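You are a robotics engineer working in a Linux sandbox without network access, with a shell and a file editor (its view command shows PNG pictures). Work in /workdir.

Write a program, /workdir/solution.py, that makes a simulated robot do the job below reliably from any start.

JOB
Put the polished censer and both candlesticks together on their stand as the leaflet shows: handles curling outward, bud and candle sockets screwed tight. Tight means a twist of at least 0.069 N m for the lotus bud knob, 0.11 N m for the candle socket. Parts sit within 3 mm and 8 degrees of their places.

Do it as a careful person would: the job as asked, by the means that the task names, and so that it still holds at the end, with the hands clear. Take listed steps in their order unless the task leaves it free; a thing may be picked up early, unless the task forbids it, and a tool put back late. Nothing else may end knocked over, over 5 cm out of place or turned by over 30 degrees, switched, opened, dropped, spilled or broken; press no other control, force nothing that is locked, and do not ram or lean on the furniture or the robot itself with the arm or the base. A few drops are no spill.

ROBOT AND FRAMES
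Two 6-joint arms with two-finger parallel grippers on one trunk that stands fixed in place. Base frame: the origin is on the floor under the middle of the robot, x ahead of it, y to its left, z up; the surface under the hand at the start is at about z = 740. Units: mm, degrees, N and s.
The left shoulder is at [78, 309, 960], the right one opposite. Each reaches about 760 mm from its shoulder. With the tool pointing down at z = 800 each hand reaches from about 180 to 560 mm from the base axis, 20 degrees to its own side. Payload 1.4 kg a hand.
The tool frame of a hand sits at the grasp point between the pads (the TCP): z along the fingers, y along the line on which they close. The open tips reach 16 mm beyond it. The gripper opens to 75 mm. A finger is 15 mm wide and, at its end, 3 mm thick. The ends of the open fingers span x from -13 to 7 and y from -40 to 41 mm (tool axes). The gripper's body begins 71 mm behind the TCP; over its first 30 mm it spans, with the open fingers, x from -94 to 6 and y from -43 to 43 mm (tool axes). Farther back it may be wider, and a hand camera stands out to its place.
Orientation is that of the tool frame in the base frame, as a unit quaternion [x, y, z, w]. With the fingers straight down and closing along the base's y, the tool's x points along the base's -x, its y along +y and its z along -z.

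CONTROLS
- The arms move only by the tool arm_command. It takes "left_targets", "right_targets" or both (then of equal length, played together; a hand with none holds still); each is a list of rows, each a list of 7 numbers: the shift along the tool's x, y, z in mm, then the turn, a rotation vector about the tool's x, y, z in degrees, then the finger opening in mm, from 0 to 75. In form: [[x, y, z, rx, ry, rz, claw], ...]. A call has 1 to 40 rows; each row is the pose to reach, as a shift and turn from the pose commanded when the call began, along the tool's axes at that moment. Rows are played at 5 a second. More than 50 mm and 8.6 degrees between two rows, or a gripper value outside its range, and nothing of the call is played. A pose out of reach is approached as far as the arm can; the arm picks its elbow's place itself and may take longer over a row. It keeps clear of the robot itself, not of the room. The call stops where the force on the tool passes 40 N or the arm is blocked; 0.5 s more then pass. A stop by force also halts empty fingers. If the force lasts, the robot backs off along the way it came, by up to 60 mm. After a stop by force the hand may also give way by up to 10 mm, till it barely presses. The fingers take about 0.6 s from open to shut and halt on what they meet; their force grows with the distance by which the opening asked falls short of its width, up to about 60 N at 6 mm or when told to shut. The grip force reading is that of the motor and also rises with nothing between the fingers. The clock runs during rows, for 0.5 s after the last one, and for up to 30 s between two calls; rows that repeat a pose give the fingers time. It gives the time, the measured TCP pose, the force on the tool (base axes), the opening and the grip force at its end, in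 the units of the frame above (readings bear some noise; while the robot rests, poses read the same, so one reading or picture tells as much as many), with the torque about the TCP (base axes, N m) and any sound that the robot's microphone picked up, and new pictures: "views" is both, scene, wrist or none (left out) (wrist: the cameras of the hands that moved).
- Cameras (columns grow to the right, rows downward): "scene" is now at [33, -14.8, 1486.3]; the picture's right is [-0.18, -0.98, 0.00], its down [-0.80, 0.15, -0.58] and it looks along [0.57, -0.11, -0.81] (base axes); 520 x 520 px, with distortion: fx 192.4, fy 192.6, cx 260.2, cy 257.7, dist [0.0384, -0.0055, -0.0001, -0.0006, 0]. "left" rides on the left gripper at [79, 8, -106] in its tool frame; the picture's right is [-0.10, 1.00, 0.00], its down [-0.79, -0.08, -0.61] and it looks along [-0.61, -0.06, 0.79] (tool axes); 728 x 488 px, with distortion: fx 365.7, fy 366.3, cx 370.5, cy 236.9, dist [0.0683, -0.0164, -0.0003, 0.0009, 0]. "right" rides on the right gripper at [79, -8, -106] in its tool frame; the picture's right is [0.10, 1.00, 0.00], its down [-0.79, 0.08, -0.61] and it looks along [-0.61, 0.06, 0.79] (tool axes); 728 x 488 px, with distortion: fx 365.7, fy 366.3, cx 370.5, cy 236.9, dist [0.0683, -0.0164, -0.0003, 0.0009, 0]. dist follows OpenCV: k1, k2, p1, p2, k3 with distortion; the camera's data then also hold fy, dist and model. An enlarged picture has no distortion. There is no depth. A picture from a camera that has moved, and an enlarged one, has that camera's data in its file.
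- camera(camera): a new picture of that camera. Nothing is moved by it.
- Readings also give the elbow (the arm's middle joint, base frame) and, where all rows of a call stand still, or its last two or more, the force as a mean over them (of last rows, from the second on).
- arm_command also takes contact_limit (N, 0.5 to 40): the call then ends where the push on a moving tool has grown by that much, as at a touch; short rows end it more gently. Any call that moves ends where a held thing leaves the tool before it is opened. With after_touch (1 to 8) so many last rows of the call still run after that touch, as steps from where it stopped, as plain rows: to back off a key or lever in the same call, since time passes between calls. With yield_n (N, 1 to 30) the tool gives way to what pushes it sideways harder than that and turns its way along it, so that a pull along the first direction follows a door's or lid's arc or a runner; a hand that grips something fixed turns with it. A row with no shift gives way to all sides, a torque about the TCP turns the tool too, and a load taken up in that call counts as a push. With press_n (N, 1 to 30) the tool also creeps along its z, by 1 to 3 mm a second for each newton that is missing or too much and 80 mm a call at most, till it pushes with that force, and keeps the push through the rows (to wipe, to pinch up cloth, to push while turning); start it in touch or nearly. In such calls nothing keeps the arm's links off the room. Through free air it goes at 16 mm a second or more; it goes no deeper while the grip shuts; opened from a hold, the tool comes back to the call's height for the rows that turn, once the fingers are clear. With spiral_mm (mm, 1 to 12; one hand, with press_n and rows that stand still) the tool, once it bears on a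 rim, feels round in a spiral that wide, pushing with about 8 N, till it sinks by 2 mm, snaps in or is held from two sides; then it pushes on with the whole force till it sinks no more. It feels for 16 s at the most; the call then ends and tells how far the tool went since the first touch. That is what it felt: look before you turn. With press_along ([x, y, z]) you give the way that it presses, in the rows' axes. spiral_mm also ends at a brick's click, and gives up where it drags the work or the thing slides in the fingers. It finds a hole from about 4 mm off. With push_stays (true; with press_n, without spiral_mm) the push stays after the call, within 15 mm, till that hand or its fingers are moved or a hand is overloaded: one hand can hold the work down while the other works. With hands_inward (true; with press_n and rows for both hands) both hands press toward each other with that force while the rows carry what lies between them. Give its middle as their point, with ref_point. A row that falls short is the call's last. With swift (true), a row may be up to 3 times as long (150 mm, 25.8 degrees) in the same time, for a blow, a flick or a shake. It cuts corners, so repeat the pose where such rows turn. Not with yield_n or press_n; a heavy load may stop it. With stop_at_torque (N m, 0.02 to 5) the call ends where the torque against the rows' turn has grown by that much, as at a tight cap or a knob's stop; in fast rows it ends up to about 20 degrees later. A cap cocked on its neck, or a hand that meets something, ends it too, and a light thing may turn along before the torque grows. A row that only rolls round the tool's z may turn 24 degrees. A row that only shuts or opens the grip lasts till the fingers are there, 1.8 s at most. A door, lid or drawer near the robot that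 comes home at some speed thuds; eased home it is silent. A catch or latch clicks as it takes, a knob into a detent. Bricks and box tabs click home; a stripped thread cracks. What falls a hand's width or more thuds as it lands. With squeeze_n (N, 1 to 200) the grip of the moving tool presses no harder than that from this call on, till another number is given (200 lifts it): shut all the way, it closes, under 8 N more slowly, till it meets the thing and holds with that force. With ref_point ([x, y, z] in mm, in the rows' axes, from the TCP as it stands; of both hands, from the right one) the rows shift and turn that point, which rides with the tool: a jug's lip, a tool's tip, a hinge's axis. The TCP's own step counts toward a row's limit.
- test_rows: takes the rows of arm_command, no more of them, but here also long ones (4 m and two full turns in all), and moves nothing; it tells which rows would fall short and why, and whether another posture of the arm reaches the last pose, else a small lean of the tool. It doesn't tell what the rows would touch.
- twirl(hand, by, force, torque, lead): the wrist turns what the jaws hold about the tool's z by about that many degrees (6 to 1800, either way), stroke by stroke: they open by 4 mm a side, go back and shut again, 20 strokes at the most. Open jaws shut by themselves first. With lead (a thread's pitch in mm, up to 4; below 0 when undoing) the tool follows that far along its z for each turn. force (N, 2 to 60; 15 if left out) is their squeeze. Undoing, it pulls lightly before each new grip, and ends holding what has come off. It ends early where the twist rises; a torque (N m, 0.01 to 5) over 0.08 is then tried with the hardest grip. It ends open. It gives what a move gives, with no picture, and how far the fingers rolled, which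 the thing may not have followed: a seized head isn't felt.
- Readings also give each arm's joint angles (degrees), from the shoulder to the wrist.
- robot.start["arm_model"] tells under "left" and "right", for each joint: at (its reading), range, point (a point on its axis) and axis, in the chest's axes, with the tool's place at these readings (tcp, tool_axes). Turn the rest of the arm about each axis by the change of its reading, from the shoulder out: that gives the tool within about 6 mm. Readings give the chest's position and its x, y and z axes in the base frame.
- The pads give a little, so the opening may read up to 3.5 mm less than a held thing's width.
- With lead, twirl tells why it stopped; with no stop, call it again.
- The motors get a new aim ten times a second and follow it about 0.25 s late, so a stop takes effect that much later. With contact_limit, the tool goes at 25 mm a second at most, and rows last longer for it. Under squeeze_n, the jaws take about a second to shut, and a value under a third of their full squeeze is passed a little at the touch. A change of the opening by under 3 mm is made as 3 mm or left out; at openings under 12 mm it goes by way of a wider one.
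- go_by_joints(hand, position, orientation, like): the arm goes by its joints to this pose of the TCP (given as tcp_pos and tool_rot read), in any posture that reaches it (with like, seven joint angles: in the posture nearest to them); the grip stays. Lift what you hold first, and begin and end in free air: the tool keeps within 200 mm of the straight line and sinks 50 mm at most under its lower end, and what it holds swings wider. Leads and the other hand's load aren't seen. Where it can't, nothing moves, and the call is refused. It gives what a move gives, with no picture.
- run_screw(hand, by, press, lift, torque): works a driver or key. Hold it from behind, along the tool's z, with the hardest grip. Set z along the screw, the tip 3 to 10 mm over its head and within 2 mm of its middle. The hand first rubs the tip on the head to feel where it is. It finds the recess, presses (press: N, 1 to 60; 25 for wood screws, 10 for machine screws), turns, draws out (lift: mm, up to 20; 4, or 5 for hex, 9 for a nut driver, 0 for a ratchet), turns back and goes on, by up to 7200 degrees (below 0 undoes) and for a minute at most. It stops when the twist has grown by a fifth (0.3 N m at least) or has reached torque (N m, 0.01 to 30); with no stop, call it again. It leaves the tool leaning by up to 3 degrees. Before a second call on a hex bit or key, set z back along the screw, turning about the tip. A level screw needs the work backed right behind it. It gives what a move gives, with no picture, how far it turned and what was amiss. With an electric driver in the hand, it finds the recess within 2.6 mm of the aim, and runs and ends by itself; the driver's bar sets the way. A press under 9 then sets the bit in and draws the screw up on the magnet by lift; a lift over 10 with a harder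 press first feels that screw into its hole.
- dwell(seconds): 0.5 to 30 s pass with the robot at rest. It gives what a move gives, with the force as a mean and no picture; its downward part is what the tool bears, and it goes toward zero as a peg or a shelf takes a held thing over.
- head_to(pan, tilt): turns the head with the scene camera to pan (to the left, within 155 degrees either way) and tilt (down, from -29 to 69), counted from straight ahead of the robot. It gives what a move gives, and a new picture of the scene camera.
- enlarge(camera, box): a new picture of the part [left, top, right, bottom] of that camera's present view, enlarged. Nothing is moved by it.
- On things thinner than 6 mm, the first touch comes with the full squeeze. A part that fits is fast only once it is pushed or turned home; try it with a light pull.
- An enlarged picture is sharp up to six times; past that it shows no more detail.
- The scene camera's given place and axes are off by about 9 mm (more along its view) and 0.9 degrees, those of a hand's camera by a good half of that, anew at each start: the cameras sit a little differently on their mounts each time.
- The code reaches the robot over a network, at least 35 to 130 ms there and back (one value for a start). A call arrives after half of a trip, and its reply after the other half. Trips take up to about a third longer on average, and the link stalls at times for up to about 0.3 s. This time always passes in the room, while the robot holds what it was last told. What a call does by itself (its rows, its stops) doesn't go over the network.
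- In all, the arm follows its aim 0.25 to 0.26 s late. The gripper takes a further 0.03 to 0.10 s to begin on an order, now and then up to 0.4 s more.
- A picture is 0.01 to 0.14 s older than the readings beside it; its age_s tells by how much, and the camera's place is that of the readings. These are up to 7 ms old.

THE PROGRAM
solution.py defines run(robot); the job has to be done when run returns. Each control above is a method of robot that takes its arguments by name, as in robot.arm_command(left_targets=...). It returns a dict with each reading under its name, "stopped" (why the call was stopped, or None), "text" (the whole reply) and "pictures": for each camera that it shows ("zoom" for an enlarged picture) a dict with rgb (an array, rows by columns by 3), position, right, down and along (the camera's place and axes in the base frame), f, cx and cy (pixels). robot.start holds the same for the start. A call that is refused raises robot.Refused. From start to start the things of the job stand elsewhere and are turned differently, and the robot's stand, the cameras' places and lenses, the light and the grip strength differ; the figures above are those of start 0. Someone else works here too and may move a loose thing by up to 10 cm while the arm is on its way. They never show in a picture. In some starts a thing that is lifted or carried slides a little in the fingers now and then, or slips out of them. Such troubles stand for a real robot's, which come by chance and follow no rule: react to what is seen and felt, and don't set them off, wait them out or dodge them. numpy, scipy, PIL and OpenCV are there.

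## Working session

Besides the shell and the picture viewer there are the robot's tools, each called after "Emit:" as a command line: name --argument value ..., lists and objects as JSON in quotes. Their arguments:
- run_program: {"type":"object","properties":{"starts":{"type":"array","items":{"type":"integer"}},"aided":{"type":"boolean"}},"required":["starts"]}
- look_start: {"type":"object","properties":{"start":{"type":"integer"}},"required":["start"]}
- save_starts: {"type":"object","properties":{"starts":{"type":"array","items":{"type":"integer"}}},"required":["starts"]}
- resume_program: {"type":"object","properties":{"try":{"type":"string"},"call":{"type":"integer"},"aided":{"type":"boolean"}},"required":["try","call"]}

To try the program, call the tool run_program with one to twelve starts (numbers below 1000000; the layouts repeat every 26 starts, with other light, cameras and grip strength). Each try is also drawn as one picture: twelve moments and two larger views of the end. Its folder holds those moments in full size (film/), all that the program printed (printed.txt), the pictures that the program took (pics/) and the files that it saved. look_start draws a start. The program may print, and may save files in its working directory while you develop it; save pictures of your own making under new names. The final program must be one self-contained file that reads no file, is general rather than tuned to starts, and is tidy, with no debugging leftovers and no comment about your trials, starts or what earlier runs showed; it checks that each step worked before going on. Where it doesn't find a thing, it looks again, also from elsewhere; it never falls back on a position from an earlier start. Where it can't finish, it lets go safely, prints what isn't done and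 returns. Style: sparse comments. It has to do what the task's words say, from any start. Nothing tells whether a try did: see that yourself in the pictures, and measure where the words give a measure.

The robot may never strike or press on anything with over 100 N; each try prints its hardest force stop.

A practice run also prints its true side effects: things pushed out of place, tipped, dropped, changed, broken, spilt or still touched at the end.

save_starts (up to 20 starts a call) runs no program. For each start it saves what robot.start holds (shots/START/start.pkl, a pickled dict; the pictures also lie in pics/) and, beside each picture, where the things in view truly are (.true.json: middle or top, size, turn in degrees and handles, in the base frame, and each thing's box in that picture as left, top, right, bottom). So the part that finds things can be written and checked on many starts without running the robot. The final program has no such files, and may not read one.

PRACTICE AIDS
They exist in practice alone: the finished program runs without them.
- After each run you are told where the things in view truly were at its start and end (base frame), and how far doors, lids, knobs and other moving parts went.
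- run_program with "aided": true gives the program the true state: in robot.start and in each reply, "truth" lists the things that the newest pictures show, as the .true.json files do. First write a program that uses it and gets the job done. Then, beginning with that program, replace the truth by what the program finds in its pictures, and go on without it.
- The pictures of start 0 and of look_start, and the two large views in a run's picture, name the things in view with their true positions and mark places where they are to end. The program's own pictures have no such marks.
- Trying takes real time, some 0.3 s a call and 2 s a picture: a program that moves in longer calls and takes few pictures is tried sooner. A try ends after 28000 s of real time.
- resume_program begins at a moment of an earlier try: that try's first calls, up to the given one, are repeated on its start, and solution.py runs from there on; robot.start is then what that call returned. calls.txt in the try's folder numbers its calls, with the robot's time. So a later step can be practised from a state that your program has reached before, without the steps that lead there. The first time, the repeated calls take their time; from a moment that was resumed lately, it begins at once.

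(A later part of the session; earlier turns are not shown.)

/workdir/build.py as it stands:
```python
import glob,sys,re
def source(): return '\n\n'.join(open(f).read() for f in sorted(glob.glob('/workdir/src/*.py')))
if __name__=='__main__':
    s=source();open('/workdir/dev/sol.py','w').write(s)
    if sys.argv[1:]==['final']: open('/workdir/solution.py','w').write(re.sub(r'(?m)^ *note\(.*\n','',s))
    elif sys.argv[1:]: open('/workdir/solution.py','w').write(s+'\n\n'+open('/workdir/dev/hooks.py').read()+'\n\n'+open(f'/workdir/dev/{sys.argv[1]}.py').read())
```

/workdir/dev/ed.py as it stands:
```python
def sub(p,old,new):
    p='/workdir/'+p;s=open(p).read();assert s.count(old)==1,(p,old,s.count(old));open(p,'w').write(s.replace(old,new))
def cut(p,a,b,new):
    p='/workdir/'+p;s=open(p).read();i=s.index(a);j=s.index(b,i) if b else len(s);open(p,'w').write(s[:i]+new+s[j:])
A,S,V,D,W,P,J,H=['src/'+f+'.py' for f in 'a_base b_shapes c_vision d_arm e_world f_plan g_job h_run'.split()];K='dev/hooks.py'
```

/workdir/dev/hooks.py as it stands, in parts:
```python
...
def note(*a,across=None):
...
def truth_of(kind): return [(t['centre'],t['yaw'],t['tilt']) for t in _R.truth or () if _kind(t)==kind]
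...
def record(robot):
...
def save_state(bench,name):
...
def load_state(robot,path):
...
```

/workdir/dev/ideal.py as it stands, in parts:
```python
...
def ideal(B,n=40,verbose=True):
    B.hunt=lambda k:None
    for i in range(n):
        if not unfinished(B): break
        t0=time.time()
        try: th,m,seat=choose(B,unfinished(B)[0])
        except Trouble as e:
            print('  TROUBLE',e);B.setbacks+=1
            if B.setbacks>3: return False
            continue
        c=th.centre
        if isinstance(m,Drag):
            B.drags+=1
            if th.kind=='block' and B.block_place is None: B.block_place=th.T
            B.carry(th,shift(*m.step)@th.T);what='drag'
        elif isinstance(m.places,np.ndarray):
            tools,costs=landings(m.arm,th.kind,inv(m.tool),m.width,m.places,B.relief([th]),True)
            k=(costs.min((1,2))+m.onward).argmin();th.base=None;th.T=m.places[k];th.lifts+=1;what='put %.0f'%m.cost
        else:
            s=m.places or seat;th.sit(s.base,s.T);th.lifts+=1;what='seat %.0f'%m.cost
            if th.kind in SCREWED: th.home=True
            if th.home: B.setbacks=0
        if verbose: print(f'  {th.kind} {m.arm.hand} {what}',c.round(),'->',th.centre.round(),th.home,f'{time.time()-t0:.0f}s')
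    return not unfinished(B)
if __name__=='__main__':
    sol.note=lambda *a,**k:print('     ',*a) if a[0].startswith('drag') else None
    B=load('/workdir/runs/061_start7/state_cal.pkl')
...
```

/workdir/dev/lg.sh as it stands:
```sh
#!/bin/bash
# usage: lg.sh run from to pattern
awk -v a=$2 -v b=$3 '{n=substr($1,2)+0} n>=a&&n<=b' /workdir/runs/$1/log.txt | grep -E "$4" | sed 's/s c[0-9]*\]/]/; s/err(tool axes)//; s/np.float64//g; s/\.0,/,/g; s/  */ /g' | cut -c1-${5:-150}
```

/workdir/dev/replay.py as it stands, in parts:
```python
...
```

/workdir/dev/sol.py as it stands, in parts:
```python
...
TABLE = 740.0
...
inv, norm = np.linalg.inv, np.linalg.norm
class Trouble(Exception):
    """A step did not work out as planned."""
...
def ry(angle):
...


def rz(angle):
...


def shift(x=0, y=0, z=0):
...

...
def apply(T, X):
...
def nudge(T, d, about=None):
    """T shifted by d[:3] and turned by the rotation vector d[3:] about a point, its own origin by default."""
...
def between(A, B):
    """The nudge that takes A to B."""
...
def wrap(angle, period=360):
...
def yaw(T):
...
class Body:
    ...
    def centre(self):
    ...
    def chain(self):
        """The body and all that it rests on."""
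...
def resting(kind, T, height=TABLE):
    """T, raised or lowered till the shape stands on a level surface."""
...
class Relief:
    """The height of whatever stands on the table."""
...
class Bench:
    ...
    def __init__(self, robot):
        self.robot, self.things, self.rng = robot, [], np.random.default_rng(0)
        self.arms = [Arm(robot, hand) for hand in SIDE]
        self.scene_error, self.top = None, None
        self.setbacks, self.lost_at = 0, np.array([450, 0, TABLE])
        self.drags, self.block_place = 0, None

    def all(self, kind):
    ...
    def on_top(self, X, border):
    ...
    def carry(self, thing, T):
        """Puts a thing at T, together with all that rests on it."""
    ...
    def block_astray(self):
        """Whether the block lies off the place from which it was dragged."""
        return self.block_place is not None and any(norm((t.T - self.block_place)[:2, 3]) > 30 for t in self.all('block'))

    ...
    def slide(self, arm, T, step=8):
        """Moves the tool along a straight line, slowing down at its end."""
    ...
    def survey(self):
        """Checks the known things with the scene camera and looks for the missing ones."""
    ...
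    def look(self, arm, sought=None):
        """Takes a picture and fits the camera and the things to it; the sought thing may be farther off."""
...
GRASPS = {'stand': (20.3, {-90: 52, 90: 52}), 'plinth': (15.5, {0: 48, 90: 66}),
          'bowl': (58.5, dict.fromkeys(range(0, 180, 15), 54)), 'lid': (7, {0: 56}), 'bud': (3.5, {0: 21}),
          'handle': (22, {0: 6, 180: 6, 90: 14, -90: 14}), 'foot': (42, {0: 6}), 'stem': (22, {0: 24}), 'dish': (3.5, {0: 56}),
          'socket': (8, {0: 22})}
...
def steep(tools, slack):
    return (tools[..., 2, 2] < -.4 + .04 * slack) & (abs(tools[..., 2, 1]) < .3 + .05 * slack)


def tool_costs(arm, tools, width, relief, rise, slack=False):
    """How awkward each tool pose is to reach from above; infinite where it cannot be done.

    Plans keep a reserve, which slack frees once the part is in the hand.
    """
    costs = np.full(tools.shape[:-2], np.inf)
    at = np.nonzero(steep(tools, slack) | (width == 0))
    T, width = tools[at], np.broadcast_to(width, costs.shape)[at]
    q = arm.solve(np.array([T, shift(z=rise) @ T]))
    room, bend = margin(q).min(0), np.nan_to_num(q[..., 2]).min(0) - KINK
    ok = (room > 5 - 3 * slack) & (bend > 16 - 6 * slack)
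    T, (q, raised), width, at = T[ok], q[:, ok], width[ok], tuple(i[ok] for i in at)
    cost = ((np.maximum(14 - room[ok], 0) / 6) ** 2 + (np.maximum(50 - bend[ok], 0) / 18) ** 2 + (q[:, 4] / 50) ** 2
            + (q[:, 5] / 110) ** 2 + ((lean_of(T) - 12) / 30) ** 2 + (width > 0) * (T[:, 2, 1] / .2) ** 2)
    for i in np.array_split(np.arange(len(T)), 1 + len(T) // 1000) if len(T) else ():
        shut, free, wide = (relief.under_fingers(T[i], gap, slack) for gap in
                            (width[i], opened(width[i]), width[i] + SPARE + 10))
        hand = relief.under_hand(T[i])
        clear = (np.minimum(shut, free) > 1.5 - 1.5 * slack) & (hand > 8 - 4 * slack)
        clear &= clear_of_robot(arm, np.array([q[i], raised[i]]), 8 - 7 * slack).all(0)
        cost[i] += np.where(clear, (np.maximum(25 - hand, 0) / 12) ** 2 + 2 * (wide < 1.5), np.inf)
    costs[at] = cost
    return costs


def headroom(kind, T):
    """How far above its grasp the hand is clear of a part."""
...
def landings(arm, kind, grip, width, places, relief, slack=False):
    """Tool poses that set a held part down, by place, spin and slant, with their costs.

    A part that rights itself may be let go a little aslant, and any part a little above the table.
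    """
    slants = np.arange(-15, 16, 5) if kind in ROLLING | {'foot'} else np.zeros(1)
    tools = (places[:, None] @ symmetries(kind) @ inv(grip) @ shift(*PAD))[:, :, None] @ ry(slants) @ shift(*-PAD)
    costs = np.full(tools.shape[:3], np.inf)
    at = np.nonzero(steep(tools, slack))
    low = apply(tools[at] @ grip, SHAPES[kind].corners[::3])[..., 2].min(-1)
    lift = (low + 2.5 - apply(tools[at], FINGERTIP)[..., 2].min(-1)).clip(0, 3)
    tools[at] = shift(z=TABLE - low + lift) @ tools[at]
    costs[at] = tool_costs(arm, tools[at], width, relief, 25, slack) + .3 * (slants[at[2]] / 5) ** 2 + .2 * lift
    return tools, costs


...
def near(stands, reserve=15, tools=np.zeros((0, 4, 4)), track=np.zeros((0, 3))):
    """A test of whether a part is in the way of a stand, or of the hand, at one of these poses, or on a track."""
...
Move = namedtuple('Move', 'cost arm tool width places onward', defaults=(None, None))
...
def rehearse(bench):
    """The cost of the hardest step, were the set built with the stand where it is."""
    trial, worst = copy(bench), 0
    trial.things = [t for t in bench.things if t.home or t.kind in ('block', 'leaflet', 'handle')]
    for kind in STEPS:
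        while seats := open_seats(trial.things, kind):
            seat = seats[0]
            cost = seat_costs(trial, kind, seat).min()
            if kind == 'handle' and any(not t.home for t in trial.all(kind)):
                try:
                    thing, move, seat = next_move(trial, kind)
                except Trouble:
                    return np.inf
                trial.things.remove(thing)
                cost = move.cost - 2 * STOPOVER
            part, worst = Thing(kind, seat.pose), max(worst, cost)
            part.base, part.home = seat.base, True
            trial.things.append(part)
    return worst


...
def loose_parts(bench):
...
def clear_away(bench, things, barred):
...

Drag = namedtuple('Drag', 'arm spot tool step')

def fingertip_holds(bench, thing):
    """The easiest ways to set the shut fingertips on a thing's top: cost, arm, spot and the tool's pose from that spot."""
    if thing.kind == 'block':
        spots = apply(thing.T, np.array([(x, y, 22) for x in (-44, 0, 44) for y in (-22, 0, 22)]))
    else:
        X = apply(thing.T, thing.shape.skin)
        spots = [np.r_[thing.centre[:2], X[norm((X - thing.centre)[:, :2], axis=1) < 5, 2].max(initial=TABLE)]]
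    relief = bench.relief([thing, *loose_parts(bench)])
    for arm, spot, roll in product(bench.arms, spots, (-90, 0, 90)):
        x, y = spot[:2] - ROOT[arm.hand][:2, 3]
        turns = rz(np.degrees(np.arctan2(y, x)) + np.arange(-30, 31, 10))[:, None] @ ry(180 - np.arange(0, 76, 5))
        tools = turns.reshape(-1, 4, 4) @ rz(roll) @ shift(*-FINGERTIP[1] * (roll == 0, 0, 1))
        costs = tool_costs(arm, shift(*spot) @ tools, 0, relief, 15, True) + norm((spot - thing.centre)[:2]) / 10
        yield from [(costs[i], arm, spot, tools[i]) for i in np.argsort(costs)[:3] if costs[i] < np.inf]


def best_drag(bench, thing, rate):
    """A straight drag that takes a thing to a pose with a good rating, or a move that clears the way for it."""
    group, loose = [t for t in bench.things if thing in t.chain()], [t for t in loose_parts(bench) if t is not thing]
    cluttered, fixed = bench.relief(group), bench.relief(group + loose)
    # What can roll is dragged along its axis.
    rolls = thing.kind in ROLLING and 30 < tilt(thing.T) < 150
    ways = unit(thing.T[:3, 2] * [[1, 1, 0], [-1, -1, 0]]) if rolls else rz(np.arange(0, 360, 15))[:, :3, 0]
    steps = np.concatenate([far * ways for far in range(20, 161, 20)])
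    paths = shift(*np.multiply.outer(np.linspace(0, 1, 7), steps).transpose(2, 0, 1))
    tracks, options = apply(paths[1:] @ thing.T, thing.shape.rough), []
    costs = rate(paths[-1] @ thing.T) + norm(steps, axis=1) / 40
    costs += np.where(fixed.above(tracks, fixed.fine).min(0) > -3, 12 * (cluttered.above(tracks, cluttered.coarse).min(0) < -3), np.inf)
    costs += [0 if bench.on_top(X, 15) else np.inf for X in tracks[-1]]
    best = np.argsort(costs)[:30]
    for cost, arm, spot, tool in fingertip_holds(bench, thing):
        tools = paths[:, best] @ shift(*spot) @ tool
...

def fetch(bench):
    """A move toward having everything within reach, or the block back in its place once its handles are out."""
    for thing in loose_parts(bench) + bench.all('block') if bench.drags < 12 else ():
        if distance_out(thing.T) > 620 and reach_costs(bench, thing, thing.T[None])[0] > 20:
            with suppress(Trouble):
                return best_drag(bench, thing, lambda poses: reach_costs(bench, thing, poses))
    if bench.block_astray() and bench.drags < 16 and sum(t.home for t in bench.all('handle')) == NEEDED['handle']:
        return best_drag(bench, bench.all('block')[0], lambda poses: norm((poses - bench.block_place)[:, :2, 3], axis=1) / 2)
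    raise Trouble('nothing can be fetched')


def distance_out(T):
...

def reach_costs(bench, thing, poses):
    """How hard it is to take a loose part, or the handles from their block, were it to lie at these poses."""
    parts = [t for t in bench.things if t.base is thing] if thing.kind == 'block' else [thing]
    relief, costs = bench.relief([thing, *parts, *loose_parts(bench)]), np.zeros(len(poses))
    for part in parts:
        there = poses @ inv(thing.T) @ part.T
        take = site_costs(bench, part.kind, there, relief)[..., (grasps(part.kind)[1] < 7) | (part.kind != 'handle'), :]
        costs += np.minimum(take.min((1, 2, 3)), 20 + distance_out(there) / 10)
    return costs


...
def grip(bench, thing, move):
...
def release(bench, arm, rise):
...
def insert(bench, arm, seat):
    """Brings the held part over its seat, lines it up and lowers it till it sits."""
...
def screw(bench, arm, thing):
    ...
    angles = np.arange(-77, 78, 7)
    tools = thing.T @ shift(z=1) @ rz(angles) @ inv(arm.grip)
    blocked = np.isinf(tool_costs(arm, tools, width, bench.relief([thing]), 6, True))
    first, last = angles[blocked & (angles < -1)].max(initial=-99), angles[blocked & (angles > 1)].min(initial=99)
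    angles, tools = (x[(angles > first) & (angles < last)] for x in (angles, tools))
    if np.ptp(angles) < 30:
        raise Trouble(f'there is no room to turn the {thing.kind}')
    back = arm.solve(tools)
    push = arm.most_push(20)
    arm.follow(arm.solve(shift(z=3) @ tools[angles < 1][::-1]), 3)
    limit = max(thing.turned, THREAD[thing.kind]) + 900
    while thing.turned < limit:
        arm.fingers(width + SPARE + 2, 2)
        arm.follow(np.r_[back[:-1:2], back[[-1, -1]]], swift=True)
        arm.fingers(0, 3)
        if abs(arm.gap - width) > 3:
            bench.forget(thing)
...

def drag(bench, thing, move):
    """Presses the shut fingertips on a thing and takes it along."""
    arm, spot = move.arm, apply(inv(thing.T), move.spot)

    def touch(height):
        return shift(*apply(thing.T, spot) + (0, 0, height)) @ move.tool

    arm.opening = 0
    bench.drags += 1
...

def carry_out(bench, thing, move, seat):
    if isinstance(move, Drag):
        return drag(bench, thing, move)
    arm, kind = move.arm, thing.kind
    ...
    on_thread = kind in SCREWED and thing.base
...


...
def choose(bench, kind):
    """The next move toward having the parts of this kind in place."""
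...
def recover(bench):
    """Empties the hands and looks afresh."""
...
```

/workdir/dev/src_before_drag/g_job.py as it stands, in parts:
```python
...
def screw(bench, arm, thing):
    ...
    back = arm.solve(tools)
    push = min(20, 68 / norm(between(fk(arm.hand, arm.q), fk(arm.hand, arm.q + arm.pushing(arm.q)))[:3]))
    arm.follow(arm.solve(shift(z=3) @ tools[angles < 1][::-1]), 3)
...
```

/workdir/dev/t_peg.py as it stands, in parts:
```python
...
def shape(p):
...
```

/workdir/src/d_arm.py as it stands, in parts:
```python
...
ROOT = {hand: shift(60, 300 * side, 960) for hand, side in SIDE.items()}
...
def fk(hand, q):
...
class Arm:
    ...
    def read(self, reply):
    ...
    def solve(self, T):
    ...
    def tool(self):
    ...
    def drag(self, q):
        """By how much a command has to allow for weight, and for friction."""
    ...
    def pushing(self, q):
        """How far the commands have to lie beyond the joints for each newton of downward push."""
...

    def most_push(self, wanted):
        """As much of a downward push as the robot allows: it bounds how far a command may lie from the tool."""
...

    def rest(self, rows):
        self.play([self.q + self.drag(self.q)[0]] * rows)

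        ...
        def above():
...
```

```bash
cd /workdir; python - <<'E'
import sys;sys.path.insert(0,'/workdir/dev')
from ed import *
sub(P,"""    if thing.kind == 'block':
        spots = apply(thing.T, np.array([(x, y, 22) for x in (-44, 0, 44) for y in (-22, 0, 22)]))
    else:
        X = apply(thing.T, thing.shape.skin)
        spots = [np.r_[thing.centre[:2], X[norm((X - thing.centre)[:, :2], axis=1) < 5, 2].max(initial=TABLE)]]
""","""    spots = [np.r_[thing.centre[:2], apply(thing.T, thing.shape.corners)[:, 2].max()]]
    if thing.kind == 'block':
        spots = apply(thing.T, np.array([(x, y, 22) for x in (-44, 0, 44) for y in (-22, 0, 22)]))
""")
sub(P,"for far in range(20, 161, 20)])","for far in range(20, 161 if thing.kind == 'block' else 61, 20)])")
E
python build.py; cat > dev/x9.py <<'E'
def run(robot):
    robot=record(robot)
    B=load_state(robot,'/workdir/runs/061_start7/state_cal.pkl')
    B.survey()
    for k in range(14):
        try:
            plan=choose(B,'plinth')
            if isinstance(plan[1],Drag): save_state(B,f'{plan[0].kind}{k}')
            carry_out(B,*plan)
            note('NOW',plan[0].kind,[(t.centre,round(float(yaw(t.T)))) for t in B.all(plan[0].kind)])
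            if plan[0].kind=='block': break
        except Trouble as e:
            note('TROUBLE',e);recover(B)
    save_state(B,'end')
E
python build.py x9
```

```text
(no output)
```

Emit:
resume_program --try "061_start7" --call 43 --aided true

```text
start 7: the program ran to its end; ended at 620 s after 381 calls; force stops 0; side effects: none; picture: runs/062_start7/film.png
truly, at the start (base frame, mm): altar stand middle [458.0, -95.0, 752.0], turned -135.0 degrees; censer plinth middle [394.0, -9.0, 751.0], turned 130.0 degrees; censer bowl middle [333.0, -380.0, 774.0], turned -179.0 degrees; censer lid middle [497.0, -232.0, 758.0], turned 121.0 degrees; censer handle middle [802.0, 107.0, 779.0], turned -49.0 degrees; candlestick foot middle [585.0, 106.0, 794.0], turned 178.0 degrees; candlestick stem middle [704.0, 284.0, 767.0], turned -14.0 degrees; wax dish middle [669.0, 156.0, 746.0], turned -146.0 degrees; censer handle middle [759.0, 70.0, 779.0], turned -49.0 degrees; candlestick foot middle [230.0, -472.0, 794.0], turned 65.0 degrees; candlestick stem middle [309.0, -50.0, 767.0], turned -35.0 degrees; wax dish middle [637.0, -144.0, 746.0], turned -66.0 degrees; lotus bud knob middle [481.0, 118.0, 750.0], turned -84.0 degrees; candle socket middle [751.0, -54.0, 751.0], turned -129.0 degrees; candle socket middle [293.0, -138.0, 751.0], turned -161.0 degrees; censer leaflet middle [640.0, -380.0, 873.0], turned -135.0 degrees
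truly, at the end (base frame, mm): altar stand middle [434.0, -101.0, 752.0], turned -144.0 degrees; censer plinth middle [394.0, -9.0, 751.0], turned 130.0 degrees; censer bowl middle [333.0, -380.0, 774.0], turned -179.0 degrees; censer lid middle [497.0, -232.0, 758.0], turned 121.0 degrees; censer handle middle [802.0, 107.0, 779.0], turned -49.0 degrees; candlestick foot middle [585.0, 106.0, 794.0], turned 178.0 degrees; candlestick stem middle [704.0, 284.0, 767.0], turned -14.0 degrees; wax dish middle [669.0, 156.0, 746.0], turned -146.0 degrees; censer handle middle [759.0, 70.0, 779.0], turned -49.0 degrees; candlestick foot middle [230.0, -472.0, 794.0], turned 65.0 degrees; candlestick stem middle [309.0, -50.0, 767.0], turned -35.0 degrees; wax dish middle [637.0, -144.0, 746.0], turned -66.0 degrees; lotus bud knob middle [481.0, 118.0, 750.0], turned -84.0 degrees; candle socket middle [740.0, -44.0, 751.0], turned 145.0 degrees; candle socket middle [265.0, -276.0, 751.0], turned -12.0 degrees
```

```bash
cd /workdir; dev/lg.sh 062_start7 0 700 "NOW|TROUBLE|bring|drag|touch|True \[|False \[|survey|TEXT" 200 | sed 's/, (\[293, -138, 751.0\], -161, 87)//' | head -90
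```

```text
[54 66] survey gone [] new ['leaf'] missing []
[54 66] drag plan socket 92.14 right [752.77 -50.75 764.97] [-37.4 -46.92 0. ] [ 18. 77. 56. -17. 4. 94.] []
[65 87] touch [-0.3 0.63 -0.43 -0.33 0.64 -0.18] [([752, -54, 751.0], -123, 87)]
[67 92] dragged [-48.83 -44.87 -19.97 -1. 3.18 1.21]
[69 93] True [([750, -53, 751.0], 155, 88)]
[82 106] survey gone [('socket', (0.0), (0.0))] new ['sock'] missing []
[82 106] NOW socket [(array([ 293.8, -132.4, 751.7]), 19), (array([751.37, -49.24, 751.7 ]), 54)]
[82 106] drag plan socket 91.79 right [751.37 -49.24 764.97] [-35.17 -48.61 0. ] [17. 77. 52. -7. 4. 94.] []
[91 125] touch [-0.05 -0.53 -1.01 -0.17 0.57 -0.1 ] [([750, -53, 751.0], 155, 88)]
[93 129] dragged [-47.04 -45.99 -20.9 -0.99 3.34 1. ]
[95 131] True [([747, -50, 751.0], 148, 88)]
[108 143] survey gone [('socket', (0.0), (0.0))] new ['sock'] missing []
[108 143] NOW socket [(array([ 293.78, -132.45, 751.7 ]), 20), (array([748.09, -46.59, 751.7 ]), 55)]
[108 143] drag plan socket 91.40 right [748.09 -46.59 764.97] [-34.09 -49.37 0. ] [18. 76. 54. -8. 4. 94.] []
[118 164] touch [ 0.19 0.1 -0.64 0.07 0.64 0.2 ] [([747, -50, 751.0], 148, 88)]
[120 168] dragged [-47.13 -46.23 -20.88 -1.07 3.56 1.27]
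[122 170] True [([747, -50, 751.0], 148, 88)]
[135 182] survey gone [('socket', (0.0), (0.0))] new ['sock'] missing []
[135 182] NOW socket [(array([ 293.75, -132.49, 751.7 ]), 20), (array([748.19, -46.55, 751.7 ]), 55)]
[135 182] drag plan socket 91.39 right [748.19 -46.55 764.97] [-34.16 -49.33 0. ] [18. 76. 54. -8. 4. 94.] []
[145 202] touch [-0.28 0.38 -0.75 0.41 0.13 0.28] [([747, -50, 751.0], 148, 88)]
[147 207] dragged [-46.63 -46.45 -21.3 -0.93 3.41 1.34]
[149 208] True [([740, -45, 751.0], 146, 88)]
[162 221] survey gone [('socket', (0.0), (0.0))] new ['sock'] missing []
[162 221] NOW socket [(array([ 293.73, -132.51, 751.7 ]), 19), (array([740.99, -41.47, 751.7 ]), 56)]
[162 221] drag plan socket 90.59 right [740.99 -41.47 764.97] [-33.35 -49.88 0. ] [ 18. 74. 57. -10. 4. 94.] []
[171 240] touch [ 0.04 0.55 -0.78 0.64 -0.04 0.65] [([740, -45, 751.0], 146, 88)]
[173 245] dragged [-45.95 -48.49 -21.03 -0.98 3.68 1.13]
[175 246] True [([740, -45, 751.0], 146, 88)]
[188 258] survey gone [('socket', (0.0), (0.0))] new ['sock'] missing []
[188 258] NOW socket [(array([ 293.73, -132.52, 751.7 ]), 19), (array([741.12, -41.41, 751.7 ]), 56)]
[188 258] drag plan socket 90.59 right [741.12 -41.41 764.97] [-33.55 -49.74 0. ] [ 18. 74. 57. -10. 4. 94.] []
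[199 280] touch [ 0.25 -0.26 -0.17 0.3 0.74 0.63] [([740, -45, 751.0], 146, 88)]
[201 284] dragged [-45.7 -47.62 -20.8 -1.08 3.35 1.28]
[203 286] True [([740, -45, 751.0], 146, 88)]
[216 298] survey gone [('socket', (0.0), (0.0))] new ['sock'] missing []
[216 298] NOW socket [(array([ 293.73, -132.55, 751.7 ]), 19), (array([741.23, -41.2 , 751.7 ]), 56)]
[216 298] drag plan socket 90.59 right [741.23 -41.2 764.97] [-33.78 -49.59 0. ] [ 18. 74. 57. -10. 3. 94.] []
[224 316] touch [ 0.92 -0.46 -0.5 0.22 0.44 0.3 ] [([740, -45, 751.0], 146, 88)]
[226 321] dragged [-46.21 -47.56 -21.1 -0.87 3.59 1.39]
[228 322] True [([740, -44, 751.0], 145, 88)]
[241 334] survey gone [('socket', (0.0), (0.0))] new ['sock'] missing []
[241 334] NOW socket [(array([ 293.73, -132.59, 751.7 ]), 19), (array([741.28, -41.12, 751.7 ]), 55)]
[241 334] drag plan socket 90.57 right [741.28 -41.12 764.97] [-34. -49.43 0. ] [ 18. 74. 57. -10. 3. 94.] []
[250 354] touch [-0.03 -0.28 -0.45 0.15 0.56 0.41] [([740, -44, 751.0], 145, 88)]
[252 358] dragged [-46.9 -48.03 -20.77 -0.97 3.66 0.99]
[254 360] True [([740, -44, 751.0], 145, 88)]
[267 372] survey gone [('socket', (0.01), (0.0))] new ['sock'] missing []
[267 372] NOW socket [(array([ 293.7 , -132.61, 751.7 ]), 19), (array([741.38, -40.93, 751.7 ]), 56)]
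[267 372] drag plan socket 90.59 right [741.38 -40.93 764.97] [-33.88 -49.52 0. ] [ 18. 74. 57. -10. 3. 94.] []
[276 391] touch [ 0.82 -0.61 0.56 0.26 0.56 0.33] [([740, -44, 751.0], 145, 88)]
[278 396] dragged [-47.25 -48.23 -21.04 -0.95 3.74 1.02]
[280 397] True [([740, -44, 751.0], 145, 87)]
[293 410] survey gone [('socket', (0.0), (0.0))] new ['sock'] missing []
[293 410] NOW socket [(array([ 293.72, -132.63, 751.7 ]), 19), (array([741.35, -40.92, 751.7 ]), 55)]
[293 410] drag plan socket 90.54 right [741.35 -40.92 764.97] [-34.34 -49.2 0. ] [ 18. 74. 57. -10. 3. 94.] []
[302 429] touch [-0.31 0.06 -0.98 0.15 -0.14 0.25] [([740, -44, 751.0], 145, 88)]
[304 434] dragged [-47.01 -47.21 -20.95 -0.97 3.48 1.05]
[306 435] True [([740, -44, 751.0], 145, 88)]
[319 447] survey gone [('socket', (0.0), (0.0))] new ['sock'] missing []
[319 447] NOW socket [(array([ 293.72, -132.66, 751.7 ]), 19), (array([741.52, -40.86, 751.7 ]), 55)]
[319 447] drag plan socket 90.60 right [741.52 -40.86 764.97] [-33.99 -49.44 0. ] [ 18. 74. 57. -10. 3. 94.] []
[328 466] touch [-0.05 -0.16 -0.96 0.27 0.09 0.26] [([740, -44, 751.0], 145, 88)]
[330 471] dragged [-46.41 -47.56 -21.21 -0.93 3.58 1.03]
[332 472] True [([740, -44, 751.0], 145, 88)]
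[345 485] survey gone [('socket', (0.0), (0.0))] new ['sock'] missing []
[345 485] NOW socket [(array([ 293.73, -132.67, 751.7 ]), 19), (array([741.55, -40.72, 751.7 ]), 55)]
[345 485] drag plan socket 90.60 right [741.55 -40.72 764.97] [-34. -49.43 0. ] [ 18. 74. 57. -10. 3. 94.] []
[353 503] touch [ 0.58 -0.55 -0.19 0.36 0.15 0.34] [([740, -44, 751.0], 145, 88)]
[355 507] dragged [-46.54 -47.05 -21.28 -1.09 3.48 1.19]
[357 508] True [([740, -44, 751.0], 145, 88)]
[370 521] survey gone [('socket', (0.0), (0.0))] new ['sock'] missing []
[370 521] NOW socket [(array([ 293.72, -132.69, 751.7 ]), 19), (array([741.67, -40.52, 751.7 ]), 55)]
[370 521] bring socket right 17.17 [ 293.72 -132.69 751.7 ] True
[389 564] NOW socket [(array([ 263.33, -270.2 , 751.7 ]), 90), (array([741.67, -40.52, 751.7 ]), 55)]
[389 564] bring stand left 61.35 [457.02 -92.06 752.5 ] True
[424 619] survey gone [] new [] missing []
[424 619] NOW stand [(array([434.63, -96.85, 752.5 ]), 35)]
```

```bash
cd /workdir; python - <<'E'
import sys;sys.path.insert(0,'/workdir/dev')
from ed import *
sub(P,"np.nonzero(steep(tools, slack) | (width == 0))","np.nonzero(steep(tools, slack))")
sub(P,"(width > 0) * (T[:, 2, 1] / .2) ** 2)","(T[:, 2, 1] / .2) ** 2)")
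sub(P,"(abs(tools[..., 2, 1]) < .3 + .05 * slack)","(abs(tools[..., 2, 1]) < (.3, .35, .7)[slack])")
cut(P,"Drag = namedtuple(","def fetch(",'''Tow = namedtuple('Tow', 'part move end')


def stretches(bench, part):
    """Last-resort holds on a far part with the very fingertips, and how the part turns as they shut on it."""
    flat, top = part.kind in ('handle', 'plinth'), part.shape.hi[2]
    spots = apply(part.T, np.array([(3, 0, 34)] if part.kind == 'handle' else [(0, 0, 8), (0, 0, top - 8)]))
    relief, width = bench.relief([part, *loose_parts(bench)]), GRASPS[part.kind][1][0] - 4 * (not flat)
    for arm, spot in product(bench.arms, spots):
        x, y = spot[:2] - ROOT[arm.hand][:2, 3]
        turns = rz(np.degrees(np.arctan2(y, x)) + np.arange(-30, 31, 5))[:, None] @ ry(180 - np.arange(30, 71, 3))
        turns = (turns[:, :, None] @ rz(np.arange(-45, 46, 5))).reshape(-1, 4, 4)
        tools = (shift(*spot) @ shift(z=np.arange(0, 7, 2))[:, None] @ turns @ shift(z=-12)).reshape(-1, 4, 4)
        across = tools[:, :3, 1] @ part.T[:3, :3]
        twist = flat * wrap(np.degrees(np.arctan2(-across[:, 0], across[:, 1])), 180)
        ok = np.flatnonzero((abs(across[:, 2]) < .15) & (abs(twist) < 28))
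        costs = tool_costs(arm, tools[ok], width, relief, 25, 2) + abs(twist[ok]) / 8 + ok // len(turns)
        for cost, i in sorted(zip(costs, ok))[:4]:
            if cost < np.inf:
                yield Move(cost, arm, inv(part.T) @ tools[i], width), part.T @ rz(twist[i]) @ inv(part.T)


def best_tow(bench, thing, rate):
    """A pull by a part, or by a handle in the block, toward a pose with a good rating; or a move that clears its way."""
    group, loose = [t for t in bench.things if thing in t.chain()], [t for t in loose_parts(bench) if t is not thing]
    cluttered, fixed, options = bench.relief(group), bench.relief(group + loose), []
    steps = np.array([(*far * way[:3, 0], 0, 0, angle) for far, way, angle in
                      product(range(20, 141, 20), rz(np.arange(0, 360, 15)), (-20, 0, 20))])
    for part in [t for t in group if t.kind != 'block']:
        paths = np.array([[nudge(np.eye(4), step * u, part.centre) for step in steps] for u in np.linspace(0, 1, 6)])
        for move, twist in sorted(stretches(bench, part), key=lambda pair: pair[0].cost)[:2]:
            tools, poses = shift(z=2) @ paths @ part.T @ move.tool, paths @ twist @ thing.T
            tracks = apply(poses[1:], thing.shape.rough)
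            costs = move.cost + norm(steps, axis=1) / 40 + [0 if bench.on_top(X, 15) else np.inf for X in tracks[-1]]
            costs += np.min([np.where(relief.above(tracks, relief.coarse).min(0) > -3, penalty, np.inf)
                             + tool_costs(move.arm, tools[1:], move.width, relief, 25, 2).max(0)
                             for relief, penalty in ((cluttered, 0), (fixed, 12))], 0)
            ok = np.flatnonzero(costs < np.inf)
            if len(ok):
                costs[ok] += rate(poses[-1, ok])
                i = costs.argmin()
                options.append((costs[i], Tow(part, move, tools[-1, i]), tools[:, i], tracks[:, i].reshape(-1, 3)))
    cost, *plan = min(options, key=lambda option: option[0], default=[np.inf])
    if np.isinf(cost):
        raise Trouble(f'the {thing.kind} cannot be towed')
    tow, tools, track = plan
    blocking = [t for t, relief in ((t, Relief([t])) for t in loose) if relief.above(track, relief.coarse) < -3
                or np.isinf(tool_costs(tow.move.arm, tools, tow.move.width, relief, 25, 2)).any()]
    note('tow plan', thing.kind, cost, tow.move.cost, tow.move.arm.hand, between(tools[0], tools[-1]), tow.move.arm.solve(tools[0]).round(), tools[0][2, :3], [t.kind for t in blocking])
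    if blocking:
        return clear_away(bench, blocking, near(bench.all('stand')[0].T, tools=tools, track=track))
    return thing, tow, None


''')
s=open(P).read().replace('best_drag','best_tow').replace('bench.drags','bench.tows');open(P,'w').write(s)
s=open(W).read().replace('self.drags','self.tows').replace('from which it was dragged','from which it was towed');open(W,'w').write(s)
cut(J,"def drag(bench","def carry_out(",'''def tow(bench, thing, part, move, end):
    """Pinches a part and pulls it, or the block in which it stands, along the table."""
    arm = move.arm
    bench.tows += 1
    if thing.kind == 'block' and bench.block_place is None:
        bench.block_place = thing.T
    grip(bench, part, move)
    note('towing', bench.look(arm).trusted, truth_of(part.kind))
    start = arm.tool
    bench.slide(arm, shift(z=(start - end)[2, 3] + 1) @ end, 5)
    note('towed', arm.gap, between(end, arm.tool), bench.look(arm).trusted, truth_of(part.kind))
    bench.carry(thing, resting(thing.kind, nudge(thing.T, between(start, arm.tool) * (1, 1, 0, 0, 0, 1), start[:3, 3])))
    release(bench, arm, headroom(part.kind, part.T))
    bench.survey()


''')
sub(J,"""    if isinstance(move, Drag):
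        return drag(bench, thing, move)""","""    if isinstance(move, Tow):
        return tow(bench, thing, *move)""")
sub(J,"arm.most_push(20)","min(20, 68 / norm(between(fk(arm.hand, arm.q), fk(arm.hand, arm.q + arm.pushing(arm.q)))[:3]))")
cut(D,"    def most_push(","    def rest(","")
for f in 'st','hooks':
    s=open(f'/workdir/dev/{f}.py').read().replace("'drags'","'tows'");open(f'/workdir/dev/{f}.py','w').write(s)
s=open('/workdir/dev/ideal.py').read()
a=s.index("        if isinstance(m,Drag)");b=s.index("        elif isinstance(m.places")
s=s[:a]+"""        if isinstance(m,Tow):
            B.tows+=1
            if th.kind=='block' and B.block_place is None: B.block_place=th.T
            start=m.part.T@m.move.tool;ac=m.move.tool[:3,1];tw=(th.kind=='block')*wrap(np.degrees(np.arctan2(-ac[0],ac[1])),180)
            B.carry(th,shift(z=-2)@m.end@inv(start)@m.part.T@rz(tw)@inv(m.part.T)@th.T);what='tow %.0f'%yaw(th.T);m=m.move
"""+s[b:].replace("startswith('drag')","startswith('tow')")
open('/workdir/dev/ideal.py','w').write(s)
E
python build.py; diff dev/src_before_drag/d_arm.py src/d_arm.py; cd dev; OPENBLAS_NUM_THREADS=1 python ideal.py
```

```text
      tow plan socket 41.47778919918877 16.50819750649959 right [-106.67  -55.01    0.     -0.     -0.    -20.  ] [ 19.  86.  27.  10. -11. -36.] [-0.7  -0.4  -0.59] ['dish']
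  dish right put 7 [ 638. -141.  746.] -> [ 450. -300.  746.] False 1s
      tow plan socket 29.47778919918877 16.50819750649959 right [-106.67  -55.01    0.     -0.     -0.    -20.  ] [ 19.  86.  27.  10. -11. -36.] [-0.7  -0.4  -0.59] []
  socket right tow 32 [752. -51. 752.] -> [ 648. -111.  752.] False 1s
      tow plan block 39.861709510865694 16.517837708598186 left [-137.57   30.64    0.     -0.     -0.     20.  ] [-17.  88.  25.   3.   6.   1.] [-0.91 -0.   -0.41] ['dish', 'foot', 'bud']
  foot left put 9 [589. 111. 794.] -> [ 270. -270.  794.] False 3s
      tow plan block 33.506607372834054 16.517837708598186 left [-99.81 -55.54   0.    -0.    -0.   -20.  ] [-17.  88.  25.   3.   6.   1.] [-0.91 -0.   -0.41] ['dish']
  socket left put 17 [ 294. -133.  752.] -> [270. -90. 752.] False 13s
      tow plan block 33.506607372834054 16.517837708598186 left [-99.81 -55.54   0.    -0.    -0.   -20.  ] [-17.  88.  25.   3.   6.   1.] [-0.91 -0.   -0.41] ['dish']
  stand right put 62 [459. -90. 752.] -> [ 460. -120.  752.] True 11s
      tow plan block 31.890991699826404 16.517837708598186 left [-117.13  -65.54    0.     -0.     -0.    -20.  ] [-17.  88.  25.   3.   6.   1.] [-0.91 -0.   -0.41] ['dish']
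  stand right put 62 [ 460. -120.  752.] -> [ 460. -120.  752.] True 12s
      tow plan block 31.890991699826404 16.517837708598186 left [-117.13  -65.54    0.     -0.     -0.    -20.  ] [-17.  88.  25.   3.   6.   1.] [-0.91 -0.   -0.41] ['dish']
  stand right put 62 [ 460. -120.  752.] -> [ 460. -120.  752.] True 11s
      tow plan block 31.890991699826404 16.517837708598186 left [-117.13  -65.54    0.     -0.     -0.    -20.  ] [-17.  88.  25.   3.   6.   1.] [-0.91 -0.   -0.41] ['dish']
  stand right put 62 [ 460. -120.  752.] -> [ 460. -120.  752.] True 12s
      tow plan block 31.890991699826404 16.517837708598186 left [-117.13  -65.54    0.     -0.     -0.    -20.  ] [-17.  88.  25.   3.   6.   1.] [-0.91 -0.   -0.41] ['dish']
  plinth right seat 1 [396.  -3. 751.] -> [ 460. -120.  770.] True 3s
      tow plan block 31.890991699826404 16.517837708598186 left [-117.13  -65.54    0.     -0.     -0.    -20.  ] [-17.  88.  25.   3.   6.   1.] [-0.91 -0.   -0.41] ['dish']
  dish left put 8 [672. 160. 746.] -> [450.  30. 746.] False 2s
      tow plan block 28.263712793351097 16.517837708598186 left [-121.24   70.      0.      0.      0.      0.  ] [-17.  88.  25.   3.   6.   1.] [-0.91 -0.   -0.41] []
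  block left tow 67 [779. 100. 751.] -> [647. 177. 751.] False 2s
  bowl right seat 0 [ 332. -375.  774.] -> [ 460. -120.  808.] True 1s
  lid right seat 0 [ 498. -228.  758.] -> [ 460. -120.  855.] True 1s
  bud left put 13 [483. 123. 751.] -> [390.   0. 756.] False 2s
  bud right seat 0 [390.   0. 756.] -> [ 460. -120.  880.] True 1s
  TROUBLE no handle is within reach
  TROUBLE no handle is within reach
  handle left seat 44 [667. 199. 778.] -> [ 430. -154.  843.] False 1s
  handle right seat 19 [ 430. -154.  843.] -> [ 416. -152.  843.] True 1s
  TROUBLE no handle is within reach
  TROUBLE no handle is within reach
  handle left seat 43 [645. 148. 778.] -> [ 501. -102.  843.] False 1s
  handle right seat 19 [ 501. -102.  843.] -> [504. -88. 843.] True 1s
  foot right seat 0 [ 270. -270.  794.] -> [ 367. -188.  813.] True 1s
  foot right seat 8 [ 228. -467.  794.] -> [553. -52. 813.] True 1s
  stem right seat 0 [311. -44. 768.] -> [ 367. -188.  820.] True 1s
  stem left seat 5 [709. 291. 768.] -> [553. -52. 820.] True 0s
  dish right seat 0 [ 450. -300.  746.] -> [ 367. -188.  854.] True 1s
  dish right seat 1 [450.  30. 746.] -> [553. -52. 854.] True 0s
  socket right put 10 [270. -90. 752.] -> [330. -60. 755.] False 7s
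  socket right seat 0 [330. -60. 755.] -> [ 367. -188.  872.] True 0s
  socket right put 19 [ 648. -111.  752.] -> [300. -60. 752.] False 3s
  socket right put 11 [300. -60. 752.] -> [330. -60. 755.] False 4s
  socket right seat 1 [330. -60. 755.] -> [553. -52. 872.] True 0s
True
```

```bash
cd /workdir; python - <<'E'
import sys;sys.path.insert(0,'/workdir/dev')
from ed import *
sub(P,"""    trial.things = [t for t in bench.things if t.home or t.kind in ('block', 'leaflet', 'handle')]
""","""    trial.things = [t for t in bench.things if t.home or t.kind in ('block', 'leaflet', 'handle')
                    and not (t.base and out_of_reach(bench, t.base))]
""")
sub(P,"""        if distance_out(thing.T) > 620 and reach_costs(bench, thing, thing.T[None])[0] > 20:
""","""        if out_of_reach(bench, thing):
""")
sub(P,"def reach_costs(","""def out_of_reach(bench, thing):
    return distance_out(thing.T) > 620 and reach_costs(bench, thing, thing.T[None])[0] > 20


def reach_costs(""")
E
python build.py; cd dev; OPENBLAS_NUM_THREADS=1 python ideal.py | head -20; cd ..; python build.py x9; sed -i 's/isinstance(plan\[1\],Drag)/isinstance(plan[1],Tow)/; s/plan=choose(B,.plinth.)/plan=choose(B,unfinished(B)[0])/; s/for k in range(14)/for k in range(9)/' dev/x9.py; python build.py x9
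```

```text
      tow plan socket 41.47778919918877 16.50819750649959 right [-106.67  -55.01    0.     -0.     -0.    -20.  ] [ 19.  86.  27.  10. -11. -36.] [-0.7  -0.4  -0.59] ['dish']
  dish right put 7 [ 638. -141.  746.] -> [ 450. -300.  746.] False 1s
      tow plan socket 29.47778919918877 16.50819750649959 right [-106.67  -55.01    0.     -0.     -0.    -20.  ] [ 19.  86.  27.  10. -11. -36.] [-0.7  -0.4  -0.59] []
  socket right tow 32 [752. -51. 752.] -> [ 648. -111.  752.] False 1s
      tow plan block 39.861709510865694 16.517837708598186 left [-137.57   30.64    0.     -0.     -0.     20.  ] [-17.  88.  25.   3.   6.   1.] [-0.91 -0.   -0.41] ['dish', 'foot', 'bud']
  foot left put 9 [589. 111. 794.] -> [ 270. -270.  794.] False 3s
      tow plan block 33.506607372834054 16.517837708598186 left [-99.81 -55.54   0.    -0.    -0.   -20.  ] [-17.  88.  25.   3.   6.   1.] [-0.91 -0.   -0.41] ['dish']
  plinth right seat 1 [396.  -3. 751.] -> [459. -90. 770.] True 2s
      tow plan block 33.506607372834054 16.517837708598186 left [-99.81 -55.54   0.    -0.    -0.   -20.  ] [-17.  88.  25.   3.   6.   1.] [-0.91 -0.   -0.41] ['dish']
  bowl right seat 0 [ 332. -375.  774.] -> [459. -90. 808.] True 2s
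      tow plan block 33.506607372834054 16.517837708598186 left [-99.81 -55.54   0.    -0.    -0.   -20.  ] [-17.  88.  25.   3.   6.   1.] [-0.91 -0.   -0.41] ['dish']
  lid right seat 0 [ 498. -228.  758.] -> [459. -90. 855.] True 2s
      tow plan block 33.506607372834054 16.517837708598186 left [-99.81 -55.54   0.    -0.    -0.   -20.  ] [-17.  88.  25.   3.   6.   1.] [-0.91 -0.   -0.41] ['dish']
  bud left put 13 [483. 123. 751.] -> [390.  30. 756.] False 4s
      tow plan block 33.506607372834054 16.517837708598186 left [-99.81 -55.54   0.    -0.    -0.   -20.  ] [-17.  88.  25.   3.   6.   1.] [-0.91 -0.   -0.41] ['dish']
  bud right seat 0 [390.  30. 756.] -> [459. -90. 880.] True 3s
      tow plan block 33.506607372834054 16.517837708598186 left [-99.81 -55.54   0.    -0.    -0.   -20.  ] [-17.  88.  25.   3.   6.   1.] [-0.91 -0.   -0.41] ['dish']
  TROUBLE no handle is within reach
      tow plan block 33.70177813258613 16.517837708598186 left [-99.81 -55.54   0.    -0.    -0.   -20.  ] [-17.  88.  25.   3.   6.   1.] [-0.91 -0.   -0.41] ['dish']
  TROUBLE no handle is within reach
```

```bash
cd /workdir; ls runs | tail -3; cat dev/x9.py; sed -n '/^Tow = /,/^def hemmed_in/p' src/f_plan.py
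```

```text
060_start7
061_start7
062_start7
def run(robot):
    robot=record(robot)
    B=load_state(robot,'/workdir/runs/061_start7/state_cal.pkl')
    B.survey()
    for k in range(9):
        try:
            plan=choose(B,unfinished(B)[0])
            if isinstance(plan[1],Tow): save_state(B,f'{plan[0].kind}{k}')
            carry_out(B,*plan)
            note('NOW',plan[0].kind,[(t.centre,round(float(yaw(t.T)))) for t in B.all(plan[0].kind)])
            if plan[0].kind=='block': break
        except Trouble as e:
            note('TROUBLE',e);recover(B)
    save_state(B,'end')
Tow = namedtuple('Tow', 'part move end')


def stretches(bench, part):
    """Last-resort holds on a far part with the very fingertips, and how the part turns as they shut on it."""
    flat, top = part.kind in ('handle', 'plinth'), part.shape.hi[2]
    spots = apply(part.T, np.array([(3, 0, 34)] if part.kind == 'handle' else [(0, 0, 8), (0, 0, top - 8)]))
    relief, width = bench.relief([part, *loose_parts(bench)]), GRASPS[part.kind][1][0] - 4 * (not flat)
    for arm, spot in product(bench.arms, spots):
        x, y = spot[:2] - ROOT[arm.hand][:2, 3]
        turns = rz(np.degrees(np.arctan2(y, x)) + np.arange(-30, 31, 5))[:, None] @ ry(180 - np.arange(30, 71, 3))
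        turns = (turns[:, :, None] @ rz(np.arange(-45, 46, 5))).reshape(-1, 4, 4)
        tools = (shift(*spot) @ shift(z=np.arange(0, 7, 2))[:, None] @ turns @ shift(z=-12)).reshape(-1, 4, 4)
        across = tools[:, :3, 1] @ part.T[:3, :3]
        twist = flat * wrap(np.degrees(np.arctan2(-across[:, 0], across[:, 1])), 180)
        ok = np.flatnonzero((abs(across[:, 2]) < .15) & (abs(twist) < 28))
        costs = tool_costs(arm, tools[ok], width, relief, 25, 2) + abs(twist[ok]) / 8 + ok // len(turns)
        for cost, i in sorted(zip(costs, ok))[:4]:
            if cost < np.inf:
                yield Move(cost, arm, inv(part.T) @ tools[i], width), part.T @ rz(twist[i]) @ inv(part.T)


def best_tow(bench, thing, rate):
    """A pull by a part, or by a handle in the block, toward a pose with a good rating; or a move that clears its way."""
    group, loose = [t for t in bench.things if thing in t.chain()], [t for t in loose_parts(bench) if t is not thing]
    cluttered, fixed, options = bench.relief(group), bench.relief(group + loose), []
    steps = np.array([(*far * way[:3, 0], 0, 0, angle) for far, way, angle in
                      product(range(20, 141, 20), rz(np.arange(0, 360, 15)), (-20, 0, 20))])
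    for part in [t for t in group if t.kind != 'block']:
        paths = np.array([[nudge(np.eye(4), step * u, part.centre) for step in steps] for u in np.linspace(0, 1, 6)])
        for move, twist in sorted(stretches(bench, part), key=lambda pair: pair[0].cost)[:2]:
            tools, poses = shift(z=2) @ paths @ part.T @ move.tool, paths @ twist @ thing.T
            tracks = apply(poses[1:], thing.shape.rough)
            costs = move.cost + norm(steps, axis=1) / 40 + [0 if bench.on_top(X, 15) else np.inf for X in tracks[-1]]
            costs += np.min([np.where(relief.above(tracks, relief.coarse).min(0) > -3, penalty, np.inf)
                             + tool_costs(move.arm, tools[1:], move.width, relief, 25, 2).max(0)
                             for relief, penalty in ((cluttered, 0), (fixed, 12))], 0)
            ok = np.flatnonzero(costs < np.inf)
            if len(ok):
                costs[ok] += rate(poses[-1, ok])
                i = costs.argmin()
                options.append((costs[i], Tow(part, move, tools[-1, i]), tools[:, i], tracks[:, i].reshape(-1, 3)))
    cost, *plan = min(options, key=lambda option: option[0], default=[np.inf])
    if np.isinf(cost):
        raise Trouble(f'the {thing.kind} cannot be towed')
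    tow, tools, track = plan
    blocking = [t for t, relief in ((t, Relief([t])) for t in loose) if relief.above(track, relief.coarse) < -3
                or np.isinf(tool_costs(tow.move.arm, tools, tow.move.width, relief, 25, 2)).any()]
    note('tow plan', thing.kind, cost, tow.move.cost, tow.move.arm.hand, between(tools[0], tools[-1]), tow.move.arm.solve(tools[0]).round(), tools[0][2, :3], [t.kind for t in blocking])
    if blocking:
        return clear_away(bench, blocking, near(bench.all('stand')[0].T, tools=tools, track=track))
    return thing, tow, None


def fetch(bench):
    """A move toward having everything within reach, or the block back in its place once its handles are out."""
    for thing in loose_parts(bench) + bench.all('block') if bench.tows < 12 else ():
        if out_of_reach(bench, thing):
            with suppress(Trouble):
                return best_tow(bench, thing, lambda poses: reach_costs(bench, thing, poses))
    if bench.block_astray() and bench.tows < 16 and sum(t.home for t in bench.all('handle')) == NEEDED['handle']:
        return best_tow(bench, bench.all('block')[0], lambda poses: norm((poses - bench.block_place)[:, :2, 3], axis=1) / 2)
    raise Trouble('nothing can be fetched')


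def distance_out(T):
    return np.min([norm(T[..., :2, 3] - root[:2, 3], axis=-1) for root in ROOT.values()], 0)


def out_of_reach(bench, thing):
    return distance_out(thing.T) > 620 and reach_costs(bench, thing, thing.T[None])[0] > 20


def reach_costs(bench, thing, poses):
    """How hard it is to take a loose part, or the handles from their block, were it to lie at these poses."""
    parts = [t for t in bench.things if t.base is thing] if thing.kind == 'block' else [thing]
    relief, costs = bench.relief([thing, *parts, *loose_parts(bench)]), np.zeros(len(poses))
    for part in parts:
        there = poses @ inv(thing.T) @ part.T
        take = site_costs(bench, part.kind, there, relief)[..., (grasps(part.kind)[1] < 7) | (part.kind != 'handle'), :]
        costs += np.minimum(take.min((1, 2, 3)), 20 + distance_out(there) / 10)
    return costs


def hemmed_in(bench):
```

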